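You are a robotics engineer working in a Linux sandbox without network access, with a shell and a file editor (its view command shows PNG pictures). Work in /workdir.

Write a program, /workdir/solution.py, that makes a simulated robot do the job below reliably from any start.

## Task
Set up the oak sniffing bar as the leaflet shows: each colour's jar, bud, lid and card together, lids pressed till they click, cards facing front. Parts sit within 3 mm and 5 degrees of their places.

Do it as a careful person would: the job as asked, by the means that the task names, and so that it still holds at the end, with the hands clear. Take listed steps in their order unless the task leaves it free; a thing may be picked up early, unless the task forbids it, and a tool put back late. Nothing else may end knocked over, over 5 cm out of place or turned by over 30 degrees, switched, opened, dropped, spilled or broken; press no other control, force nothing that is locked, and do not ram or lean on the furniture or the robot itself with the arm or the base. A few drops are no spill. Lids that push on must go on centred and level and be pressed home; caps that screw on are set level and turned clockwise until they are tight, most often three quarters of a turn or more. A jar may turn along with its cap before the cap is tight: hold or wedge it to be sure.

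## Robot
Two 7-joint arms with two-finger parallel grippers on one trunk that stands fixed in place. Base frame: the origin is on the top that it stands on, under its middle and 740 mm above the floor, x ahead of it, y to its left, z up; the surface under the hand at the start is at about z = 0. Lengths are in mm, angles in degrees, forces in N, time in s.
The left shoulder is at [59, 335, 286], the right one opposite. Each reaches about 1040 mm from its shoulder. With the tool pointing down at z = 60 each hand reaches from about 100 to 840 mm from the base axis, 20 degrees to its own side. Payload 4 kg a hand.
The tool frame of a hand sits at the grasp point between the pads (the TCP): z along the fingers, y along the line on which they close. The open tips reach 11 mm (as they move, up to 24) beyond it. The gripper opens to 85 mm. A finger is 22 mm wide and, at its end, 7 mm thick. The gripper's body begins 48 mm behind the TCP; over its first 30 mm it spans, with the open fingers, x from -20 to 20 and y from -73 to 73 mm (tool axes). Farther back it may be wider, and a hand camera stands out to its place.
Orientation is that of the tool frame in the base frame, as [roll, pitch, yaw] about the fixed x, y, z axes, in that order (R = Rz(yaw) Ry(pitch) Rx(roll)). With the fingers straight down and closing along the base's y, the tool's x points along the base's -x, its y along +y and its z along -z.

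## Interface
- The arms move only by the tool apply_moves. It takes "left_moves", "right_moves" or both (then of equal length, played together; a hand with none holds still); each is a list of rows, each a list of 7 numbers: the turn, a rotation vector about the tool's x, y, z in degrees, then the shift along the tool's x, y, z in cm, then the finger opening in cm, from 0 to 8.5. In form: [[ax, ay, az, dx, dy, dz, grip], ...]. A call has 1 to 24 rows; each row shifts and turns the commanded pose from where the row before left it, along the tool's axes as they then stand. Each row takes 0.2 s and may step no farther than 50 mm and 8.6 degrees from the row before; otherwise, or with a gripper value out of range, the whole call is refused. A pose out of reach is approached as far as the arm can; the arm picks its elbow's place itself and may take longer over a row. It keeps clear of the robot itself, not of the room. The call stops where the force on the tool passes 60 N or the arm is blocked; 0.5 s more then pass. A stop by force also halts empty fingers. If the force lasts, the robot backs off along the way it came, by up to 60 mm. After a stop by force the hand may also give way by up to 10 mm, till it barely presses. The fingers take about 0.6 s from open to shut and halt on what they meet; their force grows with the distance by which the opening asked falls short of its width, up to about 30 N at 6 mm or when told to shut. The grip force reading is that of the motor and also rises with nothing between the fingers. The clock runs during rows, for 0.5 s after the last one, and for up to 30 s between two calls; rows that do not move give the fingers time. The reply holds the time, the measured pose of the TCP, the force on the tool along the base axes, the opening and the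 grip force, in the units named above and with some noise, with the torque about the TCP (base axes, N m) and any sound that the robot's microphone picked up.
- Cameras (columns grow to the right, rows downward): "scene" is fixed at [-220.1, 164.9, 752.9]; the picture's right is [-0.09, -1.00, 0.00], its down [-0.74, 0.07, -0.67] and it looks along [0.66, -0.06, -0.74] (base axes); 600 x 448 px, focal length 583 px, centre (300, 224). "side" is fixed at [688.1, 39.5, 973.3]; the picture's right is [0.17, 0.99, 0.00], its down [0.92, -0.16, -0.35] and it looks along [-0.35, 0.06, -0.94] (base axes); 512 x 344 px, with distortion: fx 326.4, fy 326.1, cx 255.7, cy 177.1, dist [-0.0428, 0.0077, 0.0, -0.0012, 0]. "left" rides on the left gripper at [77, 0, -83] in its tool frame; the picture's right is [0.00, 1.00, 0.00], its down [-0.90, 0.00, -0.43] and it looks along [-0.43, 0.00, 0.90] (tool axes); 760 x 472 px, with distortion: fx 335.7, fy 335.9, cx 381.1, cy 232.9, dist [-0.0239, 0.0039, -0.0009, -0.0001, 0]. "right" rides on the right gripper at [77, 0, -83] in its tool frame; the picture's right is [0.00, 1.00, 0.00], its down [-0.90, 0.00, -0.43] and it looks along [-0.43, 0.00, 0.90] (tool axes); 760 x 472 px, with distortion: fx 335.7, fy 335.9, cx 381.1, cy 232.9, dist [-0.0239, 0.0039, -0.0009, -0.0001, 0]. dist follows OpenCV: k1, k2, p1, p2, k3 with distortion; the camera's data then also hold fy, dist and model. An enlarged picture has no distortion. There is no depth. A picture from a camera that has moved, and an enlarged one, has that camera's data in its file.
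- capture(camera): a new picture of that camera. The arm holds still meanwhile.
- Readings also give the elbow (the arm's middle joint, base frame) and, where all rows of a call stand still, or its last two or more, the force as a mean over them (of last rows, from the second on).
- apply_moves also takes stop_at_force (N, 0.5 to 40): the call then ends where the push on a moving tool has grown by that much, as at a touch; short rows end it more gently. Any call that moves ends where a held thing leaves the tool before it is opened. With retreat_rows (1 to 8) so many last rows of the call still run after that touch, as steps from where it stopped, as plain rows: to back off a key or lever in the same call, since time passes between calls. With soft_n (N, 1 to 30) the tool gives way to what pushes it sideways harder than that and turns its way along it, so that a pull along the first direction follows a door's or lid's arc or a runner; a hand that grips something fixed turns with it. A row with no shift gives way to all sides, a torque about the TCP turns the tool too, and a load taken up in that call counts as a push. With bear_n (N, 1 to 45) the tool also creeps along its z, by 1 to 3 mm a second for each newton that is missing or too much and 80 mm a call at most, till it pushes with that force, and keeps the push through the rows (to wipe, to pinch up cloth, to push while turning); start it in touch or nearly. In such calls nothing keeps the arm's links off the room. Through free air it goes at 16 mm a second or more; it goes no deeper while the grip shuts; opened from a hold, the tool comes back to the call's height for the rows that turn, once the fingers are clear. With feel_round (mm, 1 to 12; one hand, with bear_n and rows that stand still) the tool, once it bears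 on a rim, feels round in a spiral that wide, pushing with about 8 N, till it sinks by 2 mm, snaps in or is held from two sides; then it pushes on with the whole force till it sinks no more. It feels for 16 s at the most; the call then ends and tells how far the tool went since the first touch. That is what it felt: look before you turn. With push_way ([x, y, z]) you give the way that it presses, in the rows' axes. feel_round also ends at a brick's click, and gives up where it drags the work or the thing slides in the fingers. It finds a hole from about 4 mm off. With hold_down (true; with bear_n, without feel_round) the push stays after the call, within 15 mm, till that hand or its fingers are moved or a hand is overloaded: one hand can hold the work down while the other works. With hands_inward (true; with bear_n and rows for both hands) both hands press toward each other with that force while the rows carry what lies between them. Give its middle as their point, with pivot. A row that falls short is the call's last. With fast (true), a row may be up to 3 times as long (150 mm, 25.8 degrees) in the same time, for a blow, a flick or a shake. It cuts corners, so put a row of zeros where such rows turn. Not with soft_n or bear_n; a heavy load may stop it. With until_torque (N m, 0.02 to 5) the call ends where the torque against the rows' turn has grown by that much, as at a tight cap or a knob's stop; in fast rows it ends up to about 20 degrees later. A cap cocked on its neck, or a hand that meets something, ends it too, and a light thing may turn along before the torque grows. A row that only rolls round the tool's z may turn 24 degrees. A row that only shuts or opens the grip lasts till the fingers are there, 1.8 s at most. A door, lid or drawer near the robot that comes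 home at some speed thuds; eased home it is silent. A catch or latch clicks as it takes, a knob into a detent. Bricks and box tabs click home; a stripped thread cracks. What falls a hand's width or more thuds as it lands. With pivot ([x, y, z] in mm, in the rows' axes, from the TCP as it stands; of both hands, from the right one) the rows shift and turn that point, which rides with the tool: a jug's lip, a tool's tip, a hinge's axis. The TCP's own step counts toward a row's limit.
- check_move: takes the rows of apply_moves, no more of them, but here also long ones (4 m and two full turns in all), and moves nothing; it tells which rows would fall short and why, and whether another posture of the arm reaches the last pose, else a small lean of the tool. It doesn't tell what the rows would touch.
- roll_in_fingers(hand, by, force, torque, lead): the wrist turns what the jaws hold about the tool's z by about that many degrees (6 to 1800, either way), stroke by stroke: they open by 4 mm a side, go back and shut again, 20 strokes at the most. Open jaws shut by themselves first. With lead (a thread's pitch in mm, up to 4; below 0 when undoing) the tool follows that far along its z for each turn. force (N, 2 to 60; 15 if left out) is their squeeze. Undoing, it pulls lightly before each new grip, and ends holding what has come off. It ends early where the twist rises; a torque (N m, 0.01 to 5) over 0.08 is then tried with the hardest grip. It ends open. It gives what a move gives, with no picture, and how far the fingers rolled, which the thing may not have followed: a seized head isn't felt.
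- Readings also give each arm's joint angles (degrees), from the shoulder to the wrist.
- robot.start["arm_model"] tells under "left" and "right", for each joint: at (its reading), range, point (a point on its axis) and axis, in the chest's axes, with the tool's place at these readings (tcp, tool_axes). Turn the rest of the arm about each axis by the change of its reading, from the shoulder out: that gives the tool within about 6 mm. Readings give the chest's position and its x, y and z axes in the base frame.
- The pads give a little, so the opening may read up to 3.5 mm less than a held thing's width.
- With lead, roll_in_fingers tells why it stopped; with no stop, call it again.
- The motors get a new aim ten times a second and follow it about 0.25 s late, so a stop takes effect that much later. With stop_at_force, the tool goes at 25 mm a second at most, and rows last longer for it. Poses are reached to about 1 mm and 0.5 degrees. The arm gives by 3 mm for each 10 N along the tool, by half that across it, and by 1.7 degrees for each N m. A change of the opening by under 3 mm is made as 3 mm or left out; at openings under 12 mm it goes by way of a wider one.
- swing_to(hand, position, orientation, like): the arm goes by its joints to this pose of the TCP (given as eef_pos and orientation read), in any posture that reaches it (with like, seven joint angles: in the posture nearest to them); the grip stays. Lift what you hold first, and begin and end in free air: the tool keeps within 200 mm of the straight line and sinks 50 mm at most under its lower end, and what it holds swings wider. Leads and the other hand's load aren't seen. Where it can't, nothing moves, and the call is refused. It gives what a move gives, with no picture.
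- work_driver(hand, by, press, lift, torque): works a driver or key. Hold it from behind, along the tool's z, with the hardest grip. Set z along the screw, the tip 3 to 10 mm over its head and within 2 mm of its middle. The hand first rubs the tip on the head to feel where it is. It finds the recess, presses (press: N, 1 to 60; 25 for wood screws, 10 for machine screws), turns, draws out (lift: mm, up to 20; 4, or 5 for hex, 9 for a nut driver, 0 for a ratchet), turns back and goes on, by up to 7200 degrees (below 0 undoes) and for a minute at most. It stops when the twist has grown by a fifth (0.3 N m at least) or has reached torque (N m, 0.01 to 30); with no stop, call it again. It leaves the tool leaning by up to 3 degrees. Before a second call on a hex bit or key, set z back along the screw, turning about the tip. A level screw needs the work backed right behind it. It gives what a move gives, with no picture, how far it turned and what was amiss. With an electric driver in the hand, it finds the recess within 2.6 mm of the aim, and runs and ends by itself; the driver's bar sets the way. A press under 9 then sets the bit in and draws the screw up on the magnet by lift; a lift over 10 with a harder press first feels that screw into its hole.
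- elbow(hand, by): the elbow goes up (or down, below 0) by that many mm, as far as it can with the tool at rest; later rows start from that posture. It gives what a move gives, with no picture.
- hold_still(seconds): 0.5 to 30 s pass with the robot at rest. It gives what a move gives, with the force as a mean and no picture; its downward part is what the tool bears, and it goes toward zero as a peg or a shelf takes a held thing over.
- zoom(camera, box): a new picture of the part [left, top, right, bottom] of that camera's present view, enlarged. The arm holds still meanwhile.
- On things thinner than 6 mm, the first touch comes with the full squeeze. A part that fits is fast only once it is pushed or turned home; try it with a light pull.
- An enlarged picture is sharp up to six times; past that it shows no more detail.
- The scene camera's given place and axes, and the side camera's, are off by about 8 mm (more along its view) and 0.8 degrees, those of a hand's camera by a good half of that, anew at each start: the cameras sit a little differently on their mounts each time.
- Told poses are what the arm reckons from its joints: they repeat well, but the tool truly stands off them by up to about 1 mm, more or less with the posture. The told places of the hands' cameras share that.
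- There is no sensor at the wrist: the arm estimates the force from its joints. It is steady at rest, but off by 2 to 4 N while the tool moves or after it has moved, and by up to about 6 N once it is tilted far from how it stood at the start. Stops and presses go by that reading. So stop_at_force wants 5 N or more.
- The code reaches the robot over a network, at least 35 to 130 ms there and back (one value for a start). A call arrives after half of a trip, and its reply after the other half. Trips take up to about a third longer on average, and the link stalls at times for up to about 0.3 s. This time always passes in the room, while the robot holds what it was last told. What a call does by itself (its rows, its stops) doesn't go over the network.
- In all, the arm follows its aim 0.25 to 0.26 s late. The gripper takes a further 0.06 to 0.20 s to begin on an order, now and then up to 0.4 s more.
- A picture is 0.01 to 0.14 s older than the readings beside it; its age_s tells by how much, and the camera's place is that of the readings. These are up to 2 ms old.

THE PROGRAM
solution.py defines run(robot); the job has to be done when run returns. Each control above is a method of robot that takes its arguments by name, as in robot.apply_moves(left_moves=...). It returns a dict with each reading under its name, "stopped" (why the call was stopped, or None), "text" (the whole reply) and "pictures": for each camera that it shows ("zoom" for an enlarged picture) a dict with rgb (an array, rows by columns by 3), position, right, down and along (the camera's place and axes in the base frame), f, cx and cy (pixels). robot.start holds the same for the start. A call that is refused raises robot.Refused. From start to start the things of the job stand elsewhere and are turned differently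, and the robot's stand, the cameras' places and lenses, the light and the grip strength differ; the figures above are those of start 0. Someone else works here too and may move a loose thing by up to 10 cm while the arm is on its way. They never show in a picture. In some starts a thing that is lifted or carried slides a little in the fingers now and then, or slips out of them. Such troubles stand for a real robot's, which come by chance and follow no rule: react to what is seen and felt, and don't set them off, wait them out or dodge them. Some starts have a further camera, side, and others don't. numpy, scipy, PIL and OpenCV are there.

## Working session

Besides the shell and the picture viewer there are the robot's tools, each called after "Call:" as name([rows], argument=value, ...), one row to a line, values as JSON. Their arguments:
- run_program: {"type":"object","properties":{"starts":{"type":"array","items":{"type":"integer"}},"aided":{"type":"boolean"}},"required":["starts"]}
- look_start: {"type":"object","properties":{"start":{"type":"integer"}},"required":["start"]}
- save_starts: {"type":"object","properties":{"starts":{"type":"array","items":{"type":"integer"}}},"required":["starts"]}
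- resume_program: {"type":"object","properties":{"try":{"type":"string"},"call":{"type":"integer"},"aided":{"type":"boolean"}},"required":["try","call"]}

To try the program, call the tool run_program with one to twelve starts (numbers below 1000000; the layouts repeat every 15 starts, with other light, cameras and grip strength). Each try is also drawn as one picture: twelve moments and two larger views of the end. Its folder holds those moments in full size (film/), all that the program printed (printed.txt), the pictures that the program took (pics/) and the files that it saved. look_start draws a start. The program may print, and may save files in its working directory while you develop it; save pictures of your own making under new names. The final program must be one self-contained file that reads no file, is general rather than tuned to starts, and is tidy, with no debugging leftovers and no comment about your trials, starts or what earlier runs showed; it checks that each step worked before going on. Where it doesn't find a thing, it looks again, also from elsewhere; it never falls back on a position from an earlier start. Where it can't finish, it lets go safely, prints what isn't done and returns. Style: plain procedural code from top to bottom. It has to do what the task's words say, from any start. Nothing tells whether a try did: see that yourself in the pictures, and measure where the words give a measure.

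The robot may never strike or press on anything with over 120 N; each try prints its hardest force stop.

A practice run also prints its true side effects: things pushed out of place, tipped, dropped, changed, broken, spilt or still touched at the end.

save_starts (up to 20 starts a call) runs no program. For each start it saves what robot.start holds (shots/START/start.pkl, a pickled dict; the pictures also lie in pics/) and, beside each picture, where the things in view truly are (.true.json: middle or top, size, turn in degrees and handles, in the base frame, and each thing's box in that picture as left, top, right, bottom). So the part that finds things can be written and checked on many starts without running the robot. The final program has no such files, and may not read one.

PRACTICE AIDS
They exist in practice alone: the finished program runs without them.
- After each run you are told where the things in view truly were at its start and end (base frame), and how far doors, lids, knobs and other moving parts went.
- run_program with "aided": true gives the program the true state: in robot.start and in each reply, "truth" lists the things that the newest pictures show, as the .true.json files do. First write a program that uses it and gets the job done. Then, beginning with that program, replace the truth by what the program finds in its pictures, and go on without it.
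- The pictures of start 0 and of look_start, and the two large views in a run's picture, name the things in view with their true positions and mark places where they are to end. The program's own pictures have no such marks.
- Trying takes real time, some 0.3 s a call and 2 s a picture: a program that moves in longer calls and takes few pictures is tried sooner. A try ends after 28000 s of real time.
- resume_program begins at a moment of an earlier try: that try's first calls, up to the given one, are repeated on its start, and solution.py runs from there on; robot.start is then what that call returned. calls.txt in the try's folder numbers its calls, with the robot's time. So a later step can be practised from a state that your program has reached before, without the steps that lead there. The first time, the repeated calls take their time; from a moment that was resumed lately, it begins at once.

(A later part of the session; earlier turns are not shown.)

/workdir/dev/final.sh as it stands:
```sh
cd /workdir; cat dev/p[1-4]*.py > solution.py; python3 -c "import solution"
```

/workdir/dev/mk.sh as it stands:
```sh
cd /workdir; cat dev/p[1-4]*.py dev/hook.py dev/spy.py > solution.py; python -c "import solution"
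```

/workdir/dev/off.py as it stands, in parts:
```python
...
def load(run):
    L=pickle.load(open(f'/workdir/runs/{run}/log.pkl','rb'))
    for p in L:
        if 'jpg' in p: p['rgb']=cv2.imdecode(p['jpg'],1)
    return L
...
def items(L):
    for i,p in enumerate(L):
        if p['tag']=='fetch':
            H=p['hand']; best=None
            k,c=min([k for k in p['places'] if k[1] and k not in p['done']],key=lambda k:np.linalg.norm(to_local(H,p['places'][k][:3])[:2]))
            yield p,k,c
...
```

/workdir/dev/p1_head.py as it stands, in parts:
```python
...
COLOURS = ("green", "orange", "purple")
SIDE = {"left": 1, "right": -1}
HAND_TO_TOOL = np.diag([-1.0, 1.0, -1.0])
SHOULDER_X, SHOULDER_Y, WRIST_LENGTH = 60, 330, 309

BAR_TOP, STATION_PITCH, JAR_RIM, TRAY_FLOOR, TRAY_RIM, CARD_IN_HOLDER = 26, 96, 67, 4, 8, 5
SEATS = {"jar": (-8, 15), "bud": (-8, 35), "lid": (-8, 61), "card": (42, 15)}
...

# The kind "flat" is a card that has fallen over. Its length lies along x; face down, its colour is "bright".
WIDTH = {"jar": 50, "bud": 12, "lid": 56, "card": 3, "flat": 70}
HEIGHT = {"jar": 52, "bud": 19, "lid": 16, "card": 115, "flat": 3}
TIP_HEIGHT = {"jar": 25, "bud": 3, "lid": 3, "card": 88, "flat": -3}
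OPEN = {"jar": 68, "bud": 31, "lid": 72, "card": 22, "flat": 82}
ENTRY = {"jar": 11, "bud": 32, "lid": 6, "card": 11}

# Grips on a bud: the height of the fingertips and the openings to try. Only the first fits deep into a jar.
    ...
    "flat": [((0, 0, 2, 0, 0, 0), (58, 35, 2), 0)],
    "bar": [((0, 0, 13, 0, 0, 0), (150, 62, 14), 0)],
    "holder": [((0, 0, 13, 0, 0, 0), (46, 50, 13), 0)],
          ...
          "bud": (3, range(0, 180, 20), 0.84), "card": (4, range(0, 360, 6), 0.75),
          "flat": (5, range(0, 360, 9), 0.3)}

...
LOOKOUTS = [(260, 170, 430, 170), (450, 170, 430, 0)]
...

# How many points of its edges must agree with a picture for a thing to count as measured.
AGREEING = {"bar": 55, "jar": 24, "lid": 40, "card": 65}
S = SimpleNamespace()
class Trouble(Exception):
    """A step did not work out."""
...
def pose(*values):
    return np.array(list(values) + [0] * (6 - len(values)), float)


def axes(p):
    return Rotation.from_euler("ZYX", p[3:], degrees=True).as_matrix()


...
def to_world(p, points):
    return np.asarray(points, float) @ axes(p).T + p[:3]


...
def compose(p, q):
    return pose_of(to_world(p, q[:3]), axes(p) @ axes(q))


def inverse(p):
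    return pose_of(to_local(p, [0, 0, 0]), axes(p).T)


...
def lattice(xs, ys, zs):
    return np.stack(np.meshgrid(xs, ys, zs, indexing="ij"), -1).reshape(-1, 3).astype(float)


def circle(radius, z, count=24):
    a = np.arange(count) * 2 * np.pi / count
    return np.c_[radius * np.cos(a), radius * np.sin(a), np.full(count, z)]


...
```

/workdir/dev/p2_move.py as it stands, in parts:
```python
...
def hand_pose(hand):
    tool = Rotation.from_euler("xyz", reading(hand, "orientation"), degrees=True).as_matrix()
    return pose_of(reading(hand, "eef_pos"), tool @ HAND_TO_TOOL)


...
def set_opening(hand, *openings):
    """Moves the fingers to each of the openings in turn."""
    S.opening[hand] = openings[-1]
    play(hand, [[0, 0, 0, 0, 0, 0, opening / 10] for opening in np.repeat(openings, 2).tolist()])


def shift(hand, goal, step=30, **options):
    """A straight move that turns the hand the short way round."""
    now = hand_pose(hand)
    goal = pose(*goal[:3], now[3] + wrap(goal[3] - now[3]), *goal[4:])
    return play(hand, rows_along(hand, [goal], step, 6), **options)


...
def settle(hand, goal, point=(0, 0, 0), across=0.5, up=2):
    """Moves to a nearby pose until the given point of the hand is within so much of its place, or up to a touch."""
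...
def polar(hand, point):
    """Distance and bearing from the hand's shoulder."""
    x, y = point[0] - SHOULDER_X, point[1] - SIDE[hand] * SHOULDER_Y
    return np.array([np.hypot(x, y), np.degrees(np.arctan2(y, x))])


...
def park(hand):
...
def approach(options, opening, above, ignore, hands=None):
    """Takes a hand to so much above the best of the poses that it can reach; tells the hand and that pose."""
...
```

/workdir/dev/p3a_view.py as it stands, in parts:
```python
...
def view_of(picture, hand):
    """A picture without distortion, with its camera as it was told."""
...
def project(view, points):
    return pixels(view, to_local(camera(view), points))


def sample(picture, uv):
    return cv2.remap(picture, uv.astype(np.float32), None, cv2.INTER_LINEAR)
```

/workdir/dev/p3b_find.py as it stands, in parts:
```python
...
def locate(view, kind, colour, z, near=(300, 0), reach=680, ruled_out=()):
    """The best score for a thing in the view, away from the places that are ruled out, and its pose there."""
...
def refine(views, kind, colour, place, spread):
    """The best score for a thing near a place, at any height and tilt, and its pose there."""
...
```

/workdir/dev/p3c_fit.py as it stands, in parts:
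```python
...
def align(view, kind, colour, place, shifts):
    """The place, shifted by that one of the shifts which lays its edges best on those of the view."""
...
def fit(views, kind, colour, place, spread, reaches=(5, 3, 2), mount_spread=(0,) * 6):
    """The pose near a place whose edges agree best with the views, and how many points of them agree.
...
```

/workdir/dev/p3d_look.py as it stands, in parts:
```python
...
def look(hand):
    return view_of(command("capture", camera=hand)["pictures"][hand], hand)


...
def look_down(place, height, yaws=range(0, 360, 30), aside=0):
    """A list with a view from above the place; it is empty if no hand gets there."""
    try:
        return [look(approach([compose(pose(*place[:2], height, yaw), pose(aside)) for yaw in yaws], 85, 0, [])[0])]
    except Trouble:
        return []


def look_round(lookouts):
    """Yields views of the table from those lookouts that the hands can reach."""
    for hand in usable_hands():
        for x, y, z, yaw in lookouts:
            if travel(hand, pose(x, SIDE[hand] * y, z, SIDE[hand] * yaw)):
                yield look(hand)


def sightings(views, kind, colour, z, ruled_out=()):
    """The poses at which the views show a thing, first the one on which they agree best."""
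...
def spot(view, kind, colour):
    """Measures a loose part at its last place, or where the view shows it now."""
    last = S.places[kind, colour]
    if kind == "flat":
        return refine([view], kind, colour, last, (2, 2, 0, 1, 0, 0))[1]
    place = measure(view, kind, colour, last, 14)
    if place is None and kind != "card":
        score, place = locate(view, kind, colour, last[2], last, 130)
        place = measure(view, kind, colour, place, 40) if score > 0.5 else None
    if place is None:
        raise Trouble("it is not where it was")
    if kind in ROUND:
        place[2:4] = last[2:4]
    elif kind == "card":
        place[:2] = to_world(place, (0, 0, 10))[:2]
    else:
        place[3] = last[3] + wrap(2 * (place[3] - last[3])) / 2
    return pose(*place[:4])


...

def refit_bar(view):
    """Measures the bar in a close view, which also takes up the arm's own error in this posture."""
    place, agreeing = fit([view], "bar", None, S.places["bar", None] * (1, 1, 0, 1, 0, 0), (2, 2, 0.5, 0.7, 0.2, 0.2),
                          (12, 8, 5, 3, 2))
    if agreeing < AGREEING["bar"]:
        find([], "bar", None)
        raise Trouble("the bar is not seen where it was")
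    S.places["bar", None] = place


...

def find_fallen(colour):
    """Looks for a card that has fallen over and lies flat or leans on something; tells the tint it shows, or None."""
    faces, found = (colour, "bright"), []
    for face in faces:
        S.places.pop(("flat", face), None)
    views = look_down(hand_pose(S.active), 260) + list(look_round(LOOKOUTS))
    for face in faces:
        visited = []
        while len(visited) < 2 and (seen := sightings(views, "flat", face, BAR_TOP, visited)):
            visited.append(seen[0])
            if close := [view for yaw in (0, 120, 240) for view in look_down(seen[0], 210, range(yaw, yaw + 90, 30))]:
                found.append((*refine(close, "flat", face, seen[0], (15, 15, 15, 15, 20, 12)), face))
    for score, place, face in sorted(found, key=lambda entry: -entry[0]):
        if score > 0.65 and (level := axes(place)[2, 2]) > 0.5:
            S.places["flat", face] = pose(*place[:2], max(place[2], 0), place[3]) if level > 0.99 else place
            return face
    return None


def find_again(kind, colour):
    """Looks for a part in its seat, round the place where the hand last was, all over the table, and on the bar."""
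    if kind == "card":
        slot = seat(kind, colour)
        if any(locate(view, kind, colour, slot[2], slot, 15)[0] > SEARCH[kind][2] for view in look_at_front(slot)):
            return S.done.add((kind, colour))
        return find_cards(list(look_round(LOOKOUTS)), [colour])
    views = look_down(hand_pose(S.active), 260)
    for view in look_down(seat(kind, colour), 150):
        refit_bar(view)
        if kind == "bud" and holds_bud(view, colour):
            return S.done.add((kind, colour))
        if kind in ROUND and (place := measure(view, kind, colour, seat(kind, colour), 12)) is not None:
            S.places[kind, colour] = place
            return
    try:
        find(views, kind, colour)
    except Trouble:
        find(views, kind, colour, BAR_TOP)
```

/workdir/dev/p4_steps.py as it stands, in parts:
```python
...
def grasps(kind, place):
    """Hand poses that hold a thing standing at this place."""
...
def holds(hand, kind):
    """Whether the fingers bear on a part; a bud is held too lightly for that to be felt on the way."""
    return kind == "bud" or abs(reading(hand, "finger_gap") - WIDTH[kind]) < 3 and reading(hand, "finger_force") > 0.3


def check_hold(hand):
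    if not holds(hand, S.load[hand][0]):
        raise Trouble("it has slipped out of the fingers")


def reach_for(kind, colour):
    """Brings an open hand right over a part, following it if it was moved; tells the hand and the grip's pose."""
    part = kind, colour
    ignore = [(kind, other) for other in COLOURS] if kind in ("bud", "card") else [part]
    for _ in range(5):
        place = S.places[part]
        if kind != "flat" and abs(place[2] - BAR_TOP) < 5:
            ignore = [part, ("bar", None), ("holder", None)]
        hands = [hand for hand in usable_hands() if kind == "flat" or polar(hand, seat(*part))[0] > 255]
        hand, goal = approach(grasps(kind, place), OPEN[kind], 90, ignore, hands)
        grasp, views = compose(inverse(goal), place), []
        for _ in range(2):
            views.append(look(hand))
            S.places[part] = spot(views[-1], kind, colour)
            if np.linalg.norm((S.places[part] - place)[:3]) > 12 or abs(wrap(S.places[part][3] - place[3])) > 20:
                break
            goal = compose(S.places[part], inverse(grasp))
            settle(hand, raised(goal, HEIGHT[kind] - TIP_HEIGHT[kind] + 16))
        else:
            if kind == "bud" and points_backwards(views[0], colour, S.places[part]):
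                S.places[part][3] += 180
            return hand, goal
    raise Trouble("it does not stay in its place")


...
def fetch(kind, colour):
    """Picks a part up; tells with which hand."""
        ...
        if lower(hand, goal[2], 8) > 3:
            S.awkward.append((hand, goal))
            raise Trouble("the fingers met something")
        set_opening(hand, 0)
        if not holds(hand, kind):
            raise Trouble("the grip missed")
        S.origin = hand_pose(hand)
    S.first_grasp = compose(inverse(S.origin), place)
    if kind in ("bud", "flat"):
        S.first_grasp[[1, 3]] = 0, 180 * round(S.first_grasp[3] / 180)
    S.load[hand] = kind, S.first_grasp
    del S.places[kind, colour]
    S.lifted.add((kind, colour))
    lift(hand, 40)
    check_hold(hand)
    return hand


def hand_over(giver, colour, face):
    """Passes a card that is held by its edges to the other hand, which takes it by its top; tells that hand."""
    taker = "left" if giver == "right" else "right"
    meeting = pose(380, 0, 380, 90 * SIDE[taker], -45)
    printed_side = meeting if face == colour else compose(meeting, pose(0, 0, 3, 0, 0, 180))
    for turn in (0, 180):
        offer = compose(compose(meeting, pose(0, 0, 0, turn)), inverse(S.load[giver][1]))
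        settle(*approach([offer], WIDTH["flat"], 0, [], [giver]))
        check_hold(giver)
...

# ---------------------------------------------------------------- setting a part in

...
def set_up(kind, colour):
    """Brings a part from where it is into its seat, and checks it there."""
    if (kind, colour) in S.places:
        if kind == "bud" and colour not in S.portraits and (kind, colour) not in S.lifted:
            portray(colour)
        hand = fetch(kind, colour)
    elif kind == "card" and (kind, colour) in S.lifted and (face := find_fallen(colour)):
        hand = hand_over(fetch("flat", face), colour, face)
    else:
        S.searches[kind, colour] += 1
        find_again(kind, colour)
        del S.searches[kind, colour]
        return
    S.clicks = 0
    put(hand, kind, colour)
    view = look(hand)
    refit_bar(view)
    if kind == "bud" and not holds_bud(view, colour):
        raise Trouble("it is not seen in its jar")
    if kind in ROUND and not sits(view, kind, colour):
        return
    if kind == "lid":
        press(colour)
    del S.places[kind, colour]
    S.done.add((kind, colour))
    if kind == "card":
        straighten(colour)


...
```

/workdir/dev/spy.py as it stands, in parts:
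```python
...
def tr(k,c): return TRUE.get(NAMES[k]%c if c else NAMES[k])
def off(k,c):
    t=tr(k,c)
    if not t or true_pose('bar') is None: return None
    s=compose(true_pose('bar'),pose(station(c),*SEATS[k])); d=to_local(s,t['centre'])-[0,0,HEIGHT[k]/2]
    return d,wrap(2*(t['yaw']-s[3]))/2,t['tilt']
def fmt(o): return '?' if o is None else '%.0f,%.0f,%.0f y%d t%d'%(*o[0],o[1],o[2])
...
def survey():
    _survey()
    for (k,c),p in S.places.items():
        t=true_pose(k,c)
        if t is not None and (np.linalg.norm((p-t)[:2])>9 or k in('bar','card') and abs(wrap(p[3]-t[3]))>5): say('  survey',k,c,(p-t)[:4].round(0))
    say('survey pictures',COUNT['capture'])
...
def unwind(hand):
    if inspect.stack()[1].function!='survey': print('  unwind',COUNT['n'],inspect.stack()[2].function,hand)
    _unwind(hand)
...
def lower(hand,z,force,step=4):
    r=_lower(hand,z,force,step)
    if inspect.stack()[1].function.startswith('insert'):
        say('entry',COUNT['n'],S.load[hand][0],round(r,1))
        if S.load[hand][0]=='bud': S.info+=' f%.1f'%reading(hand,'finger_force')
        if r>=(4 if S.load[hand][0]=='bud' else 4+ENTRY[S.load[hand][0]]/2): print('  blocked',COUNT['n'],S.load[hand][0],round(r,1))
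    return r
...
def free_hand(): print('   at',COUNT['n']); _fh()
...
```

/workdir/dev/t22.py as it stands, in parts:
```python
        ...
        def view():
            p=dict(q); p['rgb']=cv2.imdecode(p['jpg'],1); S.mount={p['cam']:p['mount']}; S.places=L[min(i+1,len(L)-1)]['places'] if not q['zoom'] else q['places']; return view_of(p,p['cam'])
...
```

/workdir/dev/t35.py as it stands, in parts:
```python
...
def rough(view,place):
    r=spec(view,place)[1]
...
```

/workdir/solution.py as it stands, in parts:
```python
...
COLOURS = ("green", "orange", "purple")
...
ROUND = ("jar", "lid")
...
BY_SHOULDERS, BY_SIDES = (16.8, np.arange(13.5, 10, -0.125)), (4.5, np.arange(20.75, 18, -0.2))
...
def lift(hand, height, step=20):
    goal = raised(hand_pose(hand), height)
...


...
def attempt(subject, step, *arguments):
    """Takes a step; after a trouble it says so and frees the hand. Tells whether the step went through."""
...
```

```bash
cd /workdir; cat > dev/t36.py <<'E'
exec(open('/workdir/dev/t35.py').read().split('R=[]')[0])
L=pickle.load(open('/workdir/runs/111_start85/log.pkl','rb')); S.mount={h:[p['mount'] for p in L if p['cam']==h][-1] for h in SIDE}; print(S.mount)
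for f in sorted(glob.glob('/workdir/runs/114_start85/pics/*right.png'))[-3:]:
    p=json.load(open(f[:-3]+'json')); print({k:v for k,v in p.items()}); p['rgb']=np.array(Image.open(f).convert('RGB')); v=view_of(p,'right')
    sh=np.arange(-14,14.1,.75); pl=align(v,'lid','purple',pose(242,307),lattice(sh,sh,[0])); pl,n=fit([v],'lid','purple',pl,(3,3,.3,0,0,0)); print(pl,n,rough(v,pl),rough(v,pose(242,307)),locate(v,'lid','purple',0))
E
python3 dev/t36.py; ls runs/114_start85/pics; sed -n 541,549p runs/102_start85/trace.txt | cut -c1-120
```

```text
{'left': array([0., 0., 0., 0., 0., 0.]), 'right': array([ 0.83495231, -4.22082698,  3.23358226,  0.0853926 , -0.39925851,
       -0.37827933])}
{'position': [164.5, 306.6, 135.5], 'right': [-0.0024, 1.0, 0.0059], 'down': [0.9013, -0.0003, 0.433], 'along': [0.4331, 0.0063, -0.9013], 'f': 335.7, 'cx': 381.1, 'cy': 232.9, 'fy': 335.9, 'dist': [-0.0239, 0.0039, -0.0009, -0.0001, 0], 'model': 'radial', 'age_s': 0.038}
[241.37760464 307.45130704   1.10983244   0.           0.
   0.        ] 60 (np.float32(0.059477843), np.float32(0.010308337)) (np.float32(0.057987366), np.float32(0.006239439)) (np.float32(0.96654934), array([240.65238095, 307.46666667,   0.        ,   0.        ,
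         0.        ,   0.        ]))
{'position': [164.5, 306.7, 135.7], 'right': [-0.0024, 1.0, 0.0059], 'down': [0.9014, -0.0003, 0.4329], 'along': [0.433, 0.0063, -0.9014], 'f': 335.7, 'cx': 381.1, 'cy': 232.9, 'fy': 335.9, 'dist': [-0.0239, 0.0039, -0.0009, -0.0001, 0], 'model': 'radial', 'age_s': 0.052}
[241.3098309  307.44753657   1.01314299   0.           0.
   0.        ] 60 (np.float32(0.059893455), np.float32(0.0060672737)) (np.float32(0.059125364), np.float32(0.0045173746)) (np.float32(0.98588556), array([240.2       , 307.63333333,   0.        ,   0.        ,
         0.        ,   0.        ]))
597_right.json
597_right.png
598_right.json
598_right.png
600_zoom.json
600_zoom.png
541 look<look_down<find_again<set_up r [ 437.8 -100.9  150.2  150.3   -0.2   -0.3] gap 85.2/0.1 ask 85.0 F[0.4, -0.1, -0
542 approach<reach_for<fetch<fetch r [ 437.8 -100.9  150.2  150.3   -0.2   -0.3] gap 85.2/0.1 ask 72.0 F[0.4, -0.1, -0.8
543 follow<approach<reach_for<fetch r [288.6 210.2 152.4 -48.9  -0.   -0.2] gap 72.4/0.0 ask 72.0 F[-0.7, -1.5, 1.5] q[4
544 follow<approach<reach_for<fetch r [243.6 304.4 111.1  -0.2   0.1  -0.1] gap 72.4/0.0 ask 72.0 F[-1.0, -0.9, 0.2] q[5
545 look<reach_for<fetch<fetch r [243.6 304.4 111.1  -0.2   0.1  -0.1] gap 72.4/0.0 ask 72.0 F[-1.0, -0.9, 0.2] q[55, 73
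546 shift<settle<reach_for<fetch r [241.4 307.5  51.4  -0.2   0.   -0.2] gap 72.4/0.1 ask 72.0 F[-0.9, 0.0, -0.3] q[55, 
547 shift<settle<reach_for<fetch r [242.  307.1  51.9   0.2  -0.1   0.4] gap 72.4/0.1 ask 72.0 F[-1.3, 0.6, -0.6] q[54, 
548 look<reach_for<fetch<fetch r [242.  307.1  51.9   0.2  -0.1   0.4] gap 72.4/0.1 ask 72.0 F[-1.3, 0.6, -0.6] q[54, 77
549 shift<settle<reach_for<fetch r [241.  307.1  52.    0.2   0.   -0.1] gap 72.4/0.1 ask 72.0 F[-1.0, 0.7, -0.5] q[55, 
```

```bash
cd /workdir; python3 - <<'E'
def sub(f,*pairs):
    s=open('dev/'+f).read()
    for a,b in pairs:
        assert s.count(a)==1,(f,a,s.count(a)); s=s.replace(a,b)
    open('dev/'+f,'w').write(s)
sub('p1_head.py',
('''its colour is "bright".
WIDTH = {"jar": 50, "bud": 12, "lid": 56, "card": 3, "flat": 70}
HEIGHT = {"jar": 52, "bud": 19, "lid": 16, "card": 115, "flat": 3}
TIP_HEIGHT = {"jar": 25, "bud": 3, "lid": 3, "card": 88, "flat": -3}
OPEN = {"jar": 68, "bud": 31, "lid": 72, "card": 22, "flat": 82}
''','''its colour is "bright".
# The kind "lying" is a jar on its side. Its axis lies along x, and its pose is that of its coloured foot.
WIDTH = {"jar": 50, "bud": 12, "lid": 56, "card": 3, "flat": 70, "lying": 50}
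HEIGHT = {"jar": 52, "bud": 19, "lid": 16, "card": 115, "flat": 3, "lying": 50}
TIP_HEIGHT = {"jar": 25, "bud": 3, "lid": 3, "card": 88, "flat": -3, "lying": 14}
OPEN = {"jar": 68, "bud": 31, "lid": 72, "card": 22, "flat": 82, "lying": 70}
'''),
('''    "bar": [((0, 0, 13''','''    "lying": [((0, 0, 25, 0, 0, 0), (42, 25, 25), 0)],
    "bar": [((0, 0, 13'''),
('''"flat": (5, range(0, 360, 9), 0.3)}''','''"flat": (5, range(0, 360, 9), 0.3), "lying": (5, range(0, 180, 15), 0.4)}'''))
sub('p3b_find.py',
('''    if kind == "flat":
        heading''','''    if kind == "lying":
        rims = to_world(pose(0, 0, 25, 0, 90), np.vstack([circle(23.5, z, 12) for z in (-8.5, 8.5)]))
        return [(rims, colour, 1), (lattice((-22, 22), (-8, 0, 8), [25]), colour, -1),
                (lattice((-6, 6), (-29, 29), [25]), colour, -0.7)]
    if kind == "flat":
        heading'''))
s=open('dev/p3d_look.py').read()
a=s.index('def find_fallen'); b=s.index('def find_again')
sub('p3d_look.py',
(s[a:b],'''def find_fallen(kind, faces):
    """Looks for a part that has fallen over and lies flat or leans on something; tells the tint it shows, or None."""
    found, spread = [], (15, 15, 15, 15, 20, 12 * (kind == "flat"))
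    for face in faces:
        S.places.pop((kind, face), None)
    views = look_down(hand_pose(S.active), 260) + list(look_round(LOOKOUTS))
    for face in faces:
        visited = []
        while len(visited) < 2 and (seen := sightings(views, kind, face, BAR_TOP, visited)):
            visited.append(seen[0])
            if close := [view for yaw in (0, 120, 240) for view in look_down(seen[0], 210, range(yaw, yaw + 90, 30))]:
                found.append((*refine(close, kind, face, seen[0], spread), face))
    for score, place, face in sorted(found, key=lambda entry: -entry[0]):
        if score > 0.65 and (level := axes(place)[2, 2]) > 0.5:
            S.places[kind, face] = pose(*place[:2], max(place[2], 0), place[3]) if level > 0.99 else place
            return face
    return None


'''),
('''    if kind == "flat":
        return refine''','''    if kind not in SEATS:
        return refine'''),
('''def refit_bar(view):''','''def shows_holes(view, place):
    """Whether a lid at this place has its top up, where a ring of two dozen dark holes is."""
    rings = np.array([circle(radius, 14.5, 240) for radius in (21, 22, 23, 24)])
    brightness = np.log(sample(view.soft, project(view, to_world(place, rings))).sum(2) + 0.05)
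    return np.abs(np.fft.rfft(brightness)[:, 23:26]).max() / 120 > 0.05


def refit_bar(view):'''))
s=open('dev/p4_steps.py').read()
a=s.index('def hand_over'); b=s.index('# ---------------------------------------------------------------- setting a part in')
sub('p4_steps.py',
(s[a:b],'''# ---------------------------------------------------------------- righting a part that has fallen

def hold_out(giver, options):
    """Holds the load out from one of the hand poses, and readies the other hand; tells the load's pose."""
    hand, offer = approach(options, WIDTH[S.load[giver][0]], 0, [], [giver])
    settle(giver, offer)
    check_hold(giver)
    S.active = OTHER[giver]
    unwind(S.active)
    return compose(offer, S.load[giver][1])


def take_over(giver, kind, place, grips, opening):
    """The other hand takes the part that is held out at this place; tells whether it got hold of it."""
    taker, before = approach([compose(grip, pose(0, 0, 55)) for grip in grips], opening, 0, [], [OTHER[giver]])
    settle(taker, before)
    shift(taker, compose(before, pose(0, 0, -55)), 10, stop_at_force=8)
    set_opening(taker, 0)
    if not holds(taker, kind):
        set_opening(taker, opening)
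        shift(taker, compose(before, pose(0, 0, 80)))
        return False
    S.first_grasp = compose(inverse(hand_pose(taker)), place)
    S.load[giver], S.load[taker] = None, (kind, S.first_grasp)
    S.origin = compose(pose(*S.origin[:2]), inverse(S.first_grasp))
    set_opening(giver, 85)
    shift(giver, compose(hand_pose(giver), pose(0, 0, 70)))
    park(giver)
    return True


def pass_card(giver, colour, face):
    """Passes a card that is held by its edges to the other hand, which takes it by its top; tells that hand."""
    taker, meeting = OTHER[giver], pose(*MEETING, -90 * SIDE[giver], -45)
    printed_side = meeting if face == colour else compose(meeting, pose(0, 0, 3, 0, 0, 180))
    for turn in (0, 180):
        hold_out(giver, [compose(compose(meeting, pose(0, 0, 0, turn)), inverse(S.load[giver][1]))])
        approach([compose(printed_side, pose(130, 0, 15, 0, 90))], 36, 0, [], [taker])
        views, ends = [look(taker)], (printed_side, compose(printed_side, pose(0, 0, 0, 180)))
        upright, upside_down = (refine(views, "flat", colour, end, (2, 5, 5, 1, 7, 2))[0] for end in ends)
        if upright > max(upside_down, 0.6):
            place = fit(views, "flat", colour, printed_side, (3, 3, 3, 3, 6, 2), (14, 8, 4, 3, 2))[0]
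            card = compose(place, pose(-HEIGHT["card"] / 2, 0, 1.5, -90, 0, -90))
            if take_over(giver, "card", card, grasps("card", card)[:2], 36):
                return taker
    raise Trouble("the other hand does not get hold of its top")


def pass_jar(giver):
    """Offers each end of a jar that is held across its foot to the other hand, until that has its mouth."""
    meeting = pose(*MEETING, -90 * SIDE[giver], -45)
    jar = compose(meeting, pose(-8, 0, 25, 180, -90))
    for turn in (0, 180):
        hold_out(giver, [compose(compose(meeting, pose(0, 0, 0, turn)), inverse(S.load[giver][1]))])
        if take_over(giver, "jar", jar, grasps("jar", jar)[:1], OPEN["jar"]):
            return OTHER[giver]
    raise Trouble("the other hand does not get hold of its mouth")


def pass_lid(giver):
    """Passes a lid that is held upside down to the other hand, face to face with the fingers crossed."""
    lid = hold_out(giver, [pose(*MEETING, 0, pitch, -90 * SIDE[giver]) for pitch in (45, -45)])
    across = [grip for grip in grasps("lid", lid)[:24] if abs(axes(grip)[:, 1] @ axes(hand_pose(giver))[:, 1]) < 0.14]
    if take_over(giver, "lid", lid, across, OPEN["lid"]):
        return OTHER[giver]
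    raise Trouble("the other hand does not get hold of it")


'''),
('if kind == "flat" or polar(hand','if kind not in SEATS or polar(hand'),
('''                S.places[part][3] += 180
''','''                S.places[part][3] += 180
            if kind == "lid" and part in S.lifted and not shows_holes(views[1], S.places[part]):
                S.places[part] += pose(0, 0, HEIGHT["lid"], 0, 0, 180)
'''),
('if kind in ("bud", "flat"):','if kind in ("bud", "flat", "lying"):'),
('''        hand = fetch(kind, colour)
    elif kind == "card" and (kind, colour) in S.lifted and (face := find_fallen(colour)):
        hand = hand_over(fetch("flat", face), colour, face)
''','''        hand = fetch(kind, colour)
        if abs(S.first_grasp[5]) > 90:
            hand = pass_lid(hand)
    elif kind == "jar" and (kind, colour) in S.lifted and find_fallen("lying", [colour]):
        hand = pass_jar(fetch("lying", colour))
    elif kind == "card" and (kind, colour) in S.lifted and (face := find_fallen("flat", [colour, "bright"])):
        hand = pass_card(fetch("flat", face), colour, face)
'''))
sub('p1_head.py',('''SIDE = {"left": 1, "right": -1}
''','''SIDE = {"left": 1, "right": -1}
OTHER = {"left": "right", "right": "left"}
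'''),('''# How many points of its edges''','''# Where the hands meet to pass a part.
MEETING = 380, 0, 380

# How many points of its edges'''))
sub('p4_steps.py',('    hand, offer = approach(options, WIDTH[S.load[giver][0]], 0, [], [giver])\n','    offer = approach(options, WIDTH[S.load[giver][0]], 0, [], [giver])[1]\n'))
E
sh dev/final.sh; cat dev/restore.py | head -30; sed -n 108,125p runs/113_start148/calls.txt | paste -sd'|'; grep -n "" runs/102_start85/trace.txt | sed -n 528,536p | cut -c1-140
```

```text
def restore(robot):
    S.robot,S.readings=robot,robot.start
    S.opening={h:round(reading(h,'finger_gap')) for h in SIDE}; S.load=dict.fromkeys(SIDE); S.places={}; S.done=set()
    S.active=min(SIDE,key=lambda h:abs(hand_pose(h)[1]-50))
    for cam in('scene',S.active): command('capture',camera=cam)
    know()
108 189.9 s check_move|109 193.0 s apply_moves|110 193.1 s capture|111 195.0 s apply_moves|112 195.1 s check_move|113 197.8 s apply_moves|114 197.9 s capture|115 198.1 s check_move|116 200.6 s apply_moves|117 200.7 s capture|118 201.5 s check_move|119 204.1 s apply_moves|120 204.3 s capture|121 207.0 s apply_moves|122 207.2 s capture|123 208.3 s apply_moves|124 209.3 s apply_moves|125 210.2 s apply_moves
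528:528 shift<lower<lower<fetch r [308.4 247.4  23.5 -30.4  -9.8  -0.3] gap 72.1/0.1 ask 72.0 F[-1.3, -0.5, 0.7] q[48, 78, -70, 58, 76, 87, 
529:529 set_opening<fetch<fetch<set_up r [308.5 247.4  23.5 -30.4  -9.8  -0.3] gap 55.3/30.6 ask 0.0 F[-1.3, -0.5, 0.7] q[48, 78, -70, 58, 7
530:530 shift<lift<fetch<fetch r [308.5 247.   64.1 -30.3  -9.8  -0.3] gap 55.3/31.0 ask 0.0 F[-0.5, -1.1, -0.3] q[48, 75, -72, 56, 75, 90, 
531:531 approach<carry<put<set_up r [308.5 247.   64.1 -30.3  -9.8  -0.3] gap 55.3/31.0 ask 0.0 F[-0.5, -1.1, -0.3] q[48, 75, -72, 56, 75, 9
532:532 follow<approach<carry<put r [323.9 203.6 203.3 -28.6  -9.9   0.1] gap 0.0/25.1 ask 0.0 F[-0.2, 0.0, -0.3] q[43, 63, -78, 58, 69, 100
533:533 set_opening<free_hand<free_hand<attempt r [324.  203.5 203.1 -28.6  -9.9   0.1] gap 18.0/0.1 ask 18.0 F[-0.2, -0.1, -0.2] q[43, 63, 
534:534 shift<lift<free_hand<free_hand r [323.4 204.2 263.8 -28.5  -9.9   0.1] gap 18.0/0.0 ask 18.0 F[-1.1, -2.0, 0.3] q[46, 58, -74, 50, 6
535:535 approach<look_down<find_again<set_up r [323.4 204.2 263.8 -28.5  -9.9   0.1] gap 18.0/0.0 ask 85.0 F[-1.1, -2.0, 0.3] q[46, 58, -74,
536:536 follow<approach<look_down<find_again r [324.3 203.5 259.   -0.2  -0.1  -0.2] gap 85.2/0.2 ask 85.0 F[0.6, -0.4, -1.0] q[40, 61, -83,
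```

```bash
cd /workdir; cat >> dev/spy.py <<'E'
_ff=find_fallen
def find_fallen(kind,faces):
    r=_ff(kind,faces); t=tr('jar' if kind=='lying' else 'card',faces[0])
    print('  fallen',COUNT['n'],r,S.places[kind,r].round(0) if r else '',t and (t['centre'],t['yaw'],t['tilt'])); return r
_rf=refine
def refine(views,kind,*a):
    r=_rf(views,kind,*a)
    if kind=='lying': print('   refine',len(views),'%.2f'%r[0],r[1].round(0))
    return r
_to=take_over
def take_over(giver,kind,*a):
    n=COUNT['n']; r=_to(giver,kind,*a); print('  take_over',n,COUNT['n'],giver,kind,r); return r
E
cat > dev/x21.py <<'E'

SPOILT=set()
def spoil(kind,c,rng):
    h=fetch(kind,c)
    if kind=='jar':
        g=S.load[h][1]; P=compose(S.origin,g); yaw=rng.uniform(0,360); O=[]
        for y in yaw+np.arange(0,360,30):
            o=pose(0,0,0,y,58); o[:3]=(P[0],P[1],42)-to_world(compose(o,g),(0,0,26)); O.append(o)
        h,o=approach(O,50,30,[],[h]); lower(h,o[2],6); shift(h,hand_pose(h)+pose(0,0,8,0,14)); set_opening(h,80)
        S.load[h]=None; lift(h,70); shift(h,hand_pose(h)*(1,1,1,1,0,0))
    else:
        S.load[h]='lid',compose(S.load[h][1],pose(0,0,16,0,0,180)); pass_lid(h); free_hand()
def _run(robot):
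    S.robot, S.readings, S.active, S.clicks, S.bud_grip = robot, robot.start, "right", 0, BY_SHOULDERS
    S.opening, S.load, S.mount = dict.fromkeys(SIDE, 85), dict.fromkeys(SIDE), dict.fromkeys(SIDE, pose())
    S.places, S.portraits, S.searches, S.awkward = {}, {}, Counter(), []
    S.lifted, S.done, S.checked = set(), set(), set()
    rng=np.random.default_rng(int(abs(robot.start['pictures']['scene']['position'][0])*100))
    survey()
    for kind in ROUND:
        for c in COLOURS[1:]:
            print('==',kind,c,COUNT['n']); attempt('spoil',spoil,kind,c,rng)
            for _ in range(5):
                if (kind,c) not in S.done and (kind=='jar' or ('jar',c) in S.done) and not attempt(f"{c} {kind}", set_up, kind, c): S.places.pop((kind,c),None)
            print('   ->',(kind,c) in S.done,fmt(off(kind,c)))
E
sh dev/mk.sh; cat dev/x21.py >> solution.py; python3 -c "import solution"
```

```text
(no output)
```

Call:
run_program(starts=[7,12], aided=true)

```text
start 7: the program ran to its end; ended at 916 s after 623 calls; force stops 0; side effects: none; picture: runs/115_start7/film.png
truly, at the start (base frame, mm): oak jar bar middle [442.0, 55.0, 14.0], turned -76.0 degrees; green sniffing jar middle [206.0, 356.0, 26.0], turned -114.0 degrees; green bud middle [259.0, -323.0, 14.0], turned -6.0 degrees; green name card middle [500.0, -216.0, 63.0], turned -76.0 degrees; orange sniffing jar middle [403.0, 293.0, 26.0], turned -96.0 degrees; orange bud middle [252.0, -228.0, 14.0], turned 8.0 degrees; orange name card middle [537.0, -207.0, 63.0], turned -76.0 degrees; purple sniffing jar middle [292.0, 244.0, 26.0], turned -84.0 degrees; purple bud middle [255.0, -275.0, 14.0], turned 22.0 degrees; purple name card middle [463.0, -225.0, 63.0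], turned -76.0 degrees; green lens lid middle [491.0, 287.0, 8.0], turned -85.0 degrees; orange lens lid middle [348.0, 370.0, 8.0], turned -76.0 degrees; purple lens lid middle [552.0, 377.0, 8.0], turned -113.0 degrees; leaflet middle [695.0, 92.0, 133.0], turned -87.0 degrees; card holder middle [499.0, -216.0, 13.0], turned -76.0 degrees; sample tray middle [255.0, -276.0, 4.0], turned -86.0 degrees
truly, at the end (base frame, mm): oak jar bar middle [442.0, 55.0, 14.0], turned -76.0 degrees; green sniffing jar middle [206.0, 356.0, 26.0], turned -114.0 degrees; green bud middle [259.0, -323.0, 14.0], turned -6.0 degrees; green name card middle [500.0, -216.0, 63.0], turned -76.0 degrees; orange sniffing jar middle [435.0, 53.0, 41.0], turned 90.0 degrees; orange bud middle [252.0, -228.0, 14.0], turned 8.0 degrees; orange name card middle [537.0, -207.0, 63.0], turned -76.0 degrees; purple sniffing jar middle [457.0, -41.0, 41.0], turned 50.0 degrees; purple bud middle [255.0, -275.0, 14.0], turned 22.0 degrees; purple name card middle [464.0, -225.0, 63.0], turned -76.0 degrees; green lens lid middle [491.0, 287.0, 8.0], turned -85.0 degrees; orange lens lid middle [435.0, 53.0, 69.0], turned -35.0 degrees; purple lens lid middle [457.0, -41.0, 69.0], turned 12.0 degrees; card holder middle [499.0, -216.0, 13.0], turned -76.0 degrees; leaflet middle [695.0, 92.0, 133.0], turned -87.0 degrees; sample tray middle [255.0, -276.0, 4.0], turned -86.0 degrees
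== jar orange 78
  MOVED 85 orange sniffing jar by 64 z26 t0
   refine 3 0.64 [406. 316.  11.  -7.  -1.   0.]
   refine 3 0.61 [390.  50.   3.   6.   4.   0.]
  fallen 140 None  ([404.0, 321.0, 26.0], -74.0, 0)
   -> True 0,1,0 y-14 t0
== jar purple 173
   refine 3 0.87 [298. 245.   2.  64.  -3.   0.]
   refine 3 0.45 [422. -44.   5.  45. -11.   0.]
  fallen 229 purple [298. 245.   2.  64.   0.   0.] ([288.0, 230.0, 25.0], -26.0, 90)
   refine 1 0.97 [296. 243.   2.  64.   0.   0.]
   refine 1 0.50 [297. 245.   2.  64.   0.   0.]
  unwind 245 pass_jar right
  take_over 247 253 left jar False
  unwind 258 pass_jar right
  take_over 260 269 left jar True
  MOVED 272 purple sniffing jar by 329 z97 t0
  MOVED 275 purple sniffing jar by 37 z60 t0
  MOVED 279 purple sniffing jar by 19 z41 t0
   -> True -0,-1,0 y-54 t0
== lid orange 279
  unwind 292 pass_lid left
  take_over 294 307 right lid True
   at 307
  unwind 335 pass_lid right
Trouble with the orange lid: the arm fell short of its goal
   at 348
  unwind 414 pass_lid left
  unwind 429 take_over right
  take_over 416 433 right lid True
   -> True 0,1,0 y41 t0
== lid purple 473
  unwind 493 hold_out left
  unwind 501 pass_lid right
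  take_over 503 514 left lid True
   at 514
  unwind 575 pass_lid left
  unwind 592 take_over right
  take_over 577 596 right lid True
   -> True 1,-1,0 y88 t0

623 915.5

start 12: the program ran to its end; ended at 1576 s after 876 calls; force stops 0; side effects: none; picture: runs/115_start12/film.png
truly, at the start (base frame, mm): oak jar bar middle [361.0, -114.0, 14.0], turned -36.0 degrees; green sniffing jar middle [79.0, -85.0, 26.0], turned -8.0 degrees; green bud middle [543.0, -400.0, 14.0], turned 29.0 degrees; green name card middle [594.0, -282.0, 63.0], turned -48.0 degrees; orange sniffing jar middle [185.0, 56.0, 26.0], turned -37.0 degrees; orange bud middle [483.0, -325.0, 14.0], turned 43.0 degrees; orange name card middle [623.0, -257.0, 63.0], turned -48.0 degrees; purple sniffing jar middle [154.0, -33.0, 26.0], turned -39.0 degrees; purple bud middle [513.0, -362.0, 14.0], turned 57.0 degrees; purple name card middle [566.0, -307.0, 63.0], turned -48.0 degrees; green lens lid middle [265.0, 129.0, 8.0], turned -40.0 degrees; orange lens lid middle [66.0, 112.0, 8.0], turned -43.0 degrees; purple lens lid middle [134.0, 160.0, 8.0], turned -63.0 degrees; leaflet middle [588.0, 43.0, 133.0], turned -55.0 degrees; sample tray middle [513.0, -363.0, 4.0], turned -51.0 degrees; card holder middle [594.0, -283.0, 13.0], turned -48.0 degrees
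truly, at the end (base frame, mm): oak jar bar middle [361.0, -114.0, 14.0], turned -36.0 degrees; green sniffing jar middle [76.0, -87.0, 26.0], turned -8.0 degrees; green bud middle [543.0, -400.0, 14.0], turned 29.0 degrees; green name card middle [594.0, -282.0, 63.0], turned -48.0 degrees; orange sniffing jar middle [154.0, 72.0, 26.0], turned 80.0 degrees; orange bud middle [483.0, -325.0, 14.0], turned 43.0 degrees; orange name card middle [623.0, -257.0, 63.0], turned -48.0 degrees; purple sniffing jar middle [118.0, -54.0, 26.0], turned -68.0 degrees; purple bud middle [513.0, -362.0, 14.0], turned 57.0 degrees; purple name card middle [566.0, -307.0, 63.0], turned -48.0 degrees; green lens lid middle [265.0, 129.0, 8.0], turned -40.0 degrees; orange lens lid middle [278.0, 43.0, 22.0], turned 70.0 degrees; purple lens lid middle [332.0, 27.0, 28.0], turned -24.0 degrees; leaflet middle [606.0, 52.0, 133.0], turned -60.0 degrees; sample tray middle [513.0, -363.0, 4.0], turned -51.0 degrees; card holder middle [594.0, -283.0, 13.0], turned -48.0 degrees
efine 3 0.63 [ 343. -156.   -9.   52.   -8.    0.]
  fallen 434 orange [149.  72.   0.  59.   0.   0.] ([149.0, 73.0, 26.0], 81.0, 0)
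   refine 1 0.63 [147.  66.   0.  58.   0.   0.]
   refine 1 0.60 [148.  64.   0.  61.   0.   0.]
  unwind 449 pass_jar left
  take_over 451 462 right jar False
  unwind 470 pass_jar left
  take_over 472 480 right jar False
Trouble with the orange jar: the other hand does not get hold of its mouth
   at 480
  MOVED 495 orange sniffing jar by 4 z26 t0
   refine 3 0.74 [154.  72.  -1.  60.  -1.   0.]
   refine 3 0.60 [ 343. -155.  -10.   52.   -9.    0.]
  fallen 532 orange [154.  72.   0.  60.   0.   0.] ([153.0, 72.0, 26.0], 80.0, 0)
   refine 1 0.60 [156.  75.   0.  58.   0.   0.]
   refine 1 0.41 [152.  72.   0.  59.   0.   0.]
  unwind 546 pass_jar right
  take_over 548 555 left jar False
  unwind 560 pass_jar right
  take_over 562 570 left jar False
Trouble with the orange jar: the other hand does not get hold of its mouth
   at 570
   -> False -277,37,-15 y-64 t0
== jar purple 579
  MOVED 601 green sniffing jar by 4 z26 t0
   refine 3 0.70 [120. -52.   1. 141.  -0.   0.]
   refine 3 0.46 [ 417. -214.    2.   55.    7.    0.]
  fallen 639 purple [120. -52.   1. 141.   0.   0.] ([118.0, -54.0, 26.0], -68.0, 0)
Trouble with the purple jar: no hand finds a clear way there
   at 639
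   refine 3 0.64 [122. -50.   8. 126.   1.   0.]
   refine 3 0.43 [ 417. -214.    2.   55.    8.    0.]
  fallen 679 None  ([118.0, -54.0, 26.0], -68.0, 0)
Trouble with the purple jar: the arm fell short of its goal
   at 695
   refine 3 0.66 [121. -48.   6. 123.  -8.   0.]
   refine 3 0.45 [ 417. -214.    2.   56.    8.    0.]
  fallen 738 purple [121. -48.   6. 123.  -8.   0.] ([118.0, -54.0, 26.0], -68.0, 0)
Trouble with the purple jar: no hand finds a clear way there
   at 738
   refine 3 0.69 [119. -51.   2. 122.  -4.   0.]
   refine 3 0.44 [ 417. -214.    1.   56.    6.    0.]
  fallen 779 purple [119. -51.   2. 122.   0.   0.] ([118.0, -54.0, 26.0], -68.0, 0)
Trouble with the purple jar: no hand finds a clear way there
   at 779
   -> False -328,-86,-15 y-32 t0
== lid orange 780
  unwind 807 pass_lid left
  unwind 821 take_over right
  take_over 809 825 right lid True
   at 825
   -> False -148,87,-47 y89 t142
== lid purple 832
  MOVED 844 orange lens lid by 235 z22 t142
  MOVED 844 leaflet by 17 z133 t0
  unwind 856 pass_lid left
Trouble with the spoil: the arm fell short of its goal
   at 869
   -> False -202,105,-41 y12 t90

876 1575.7
```

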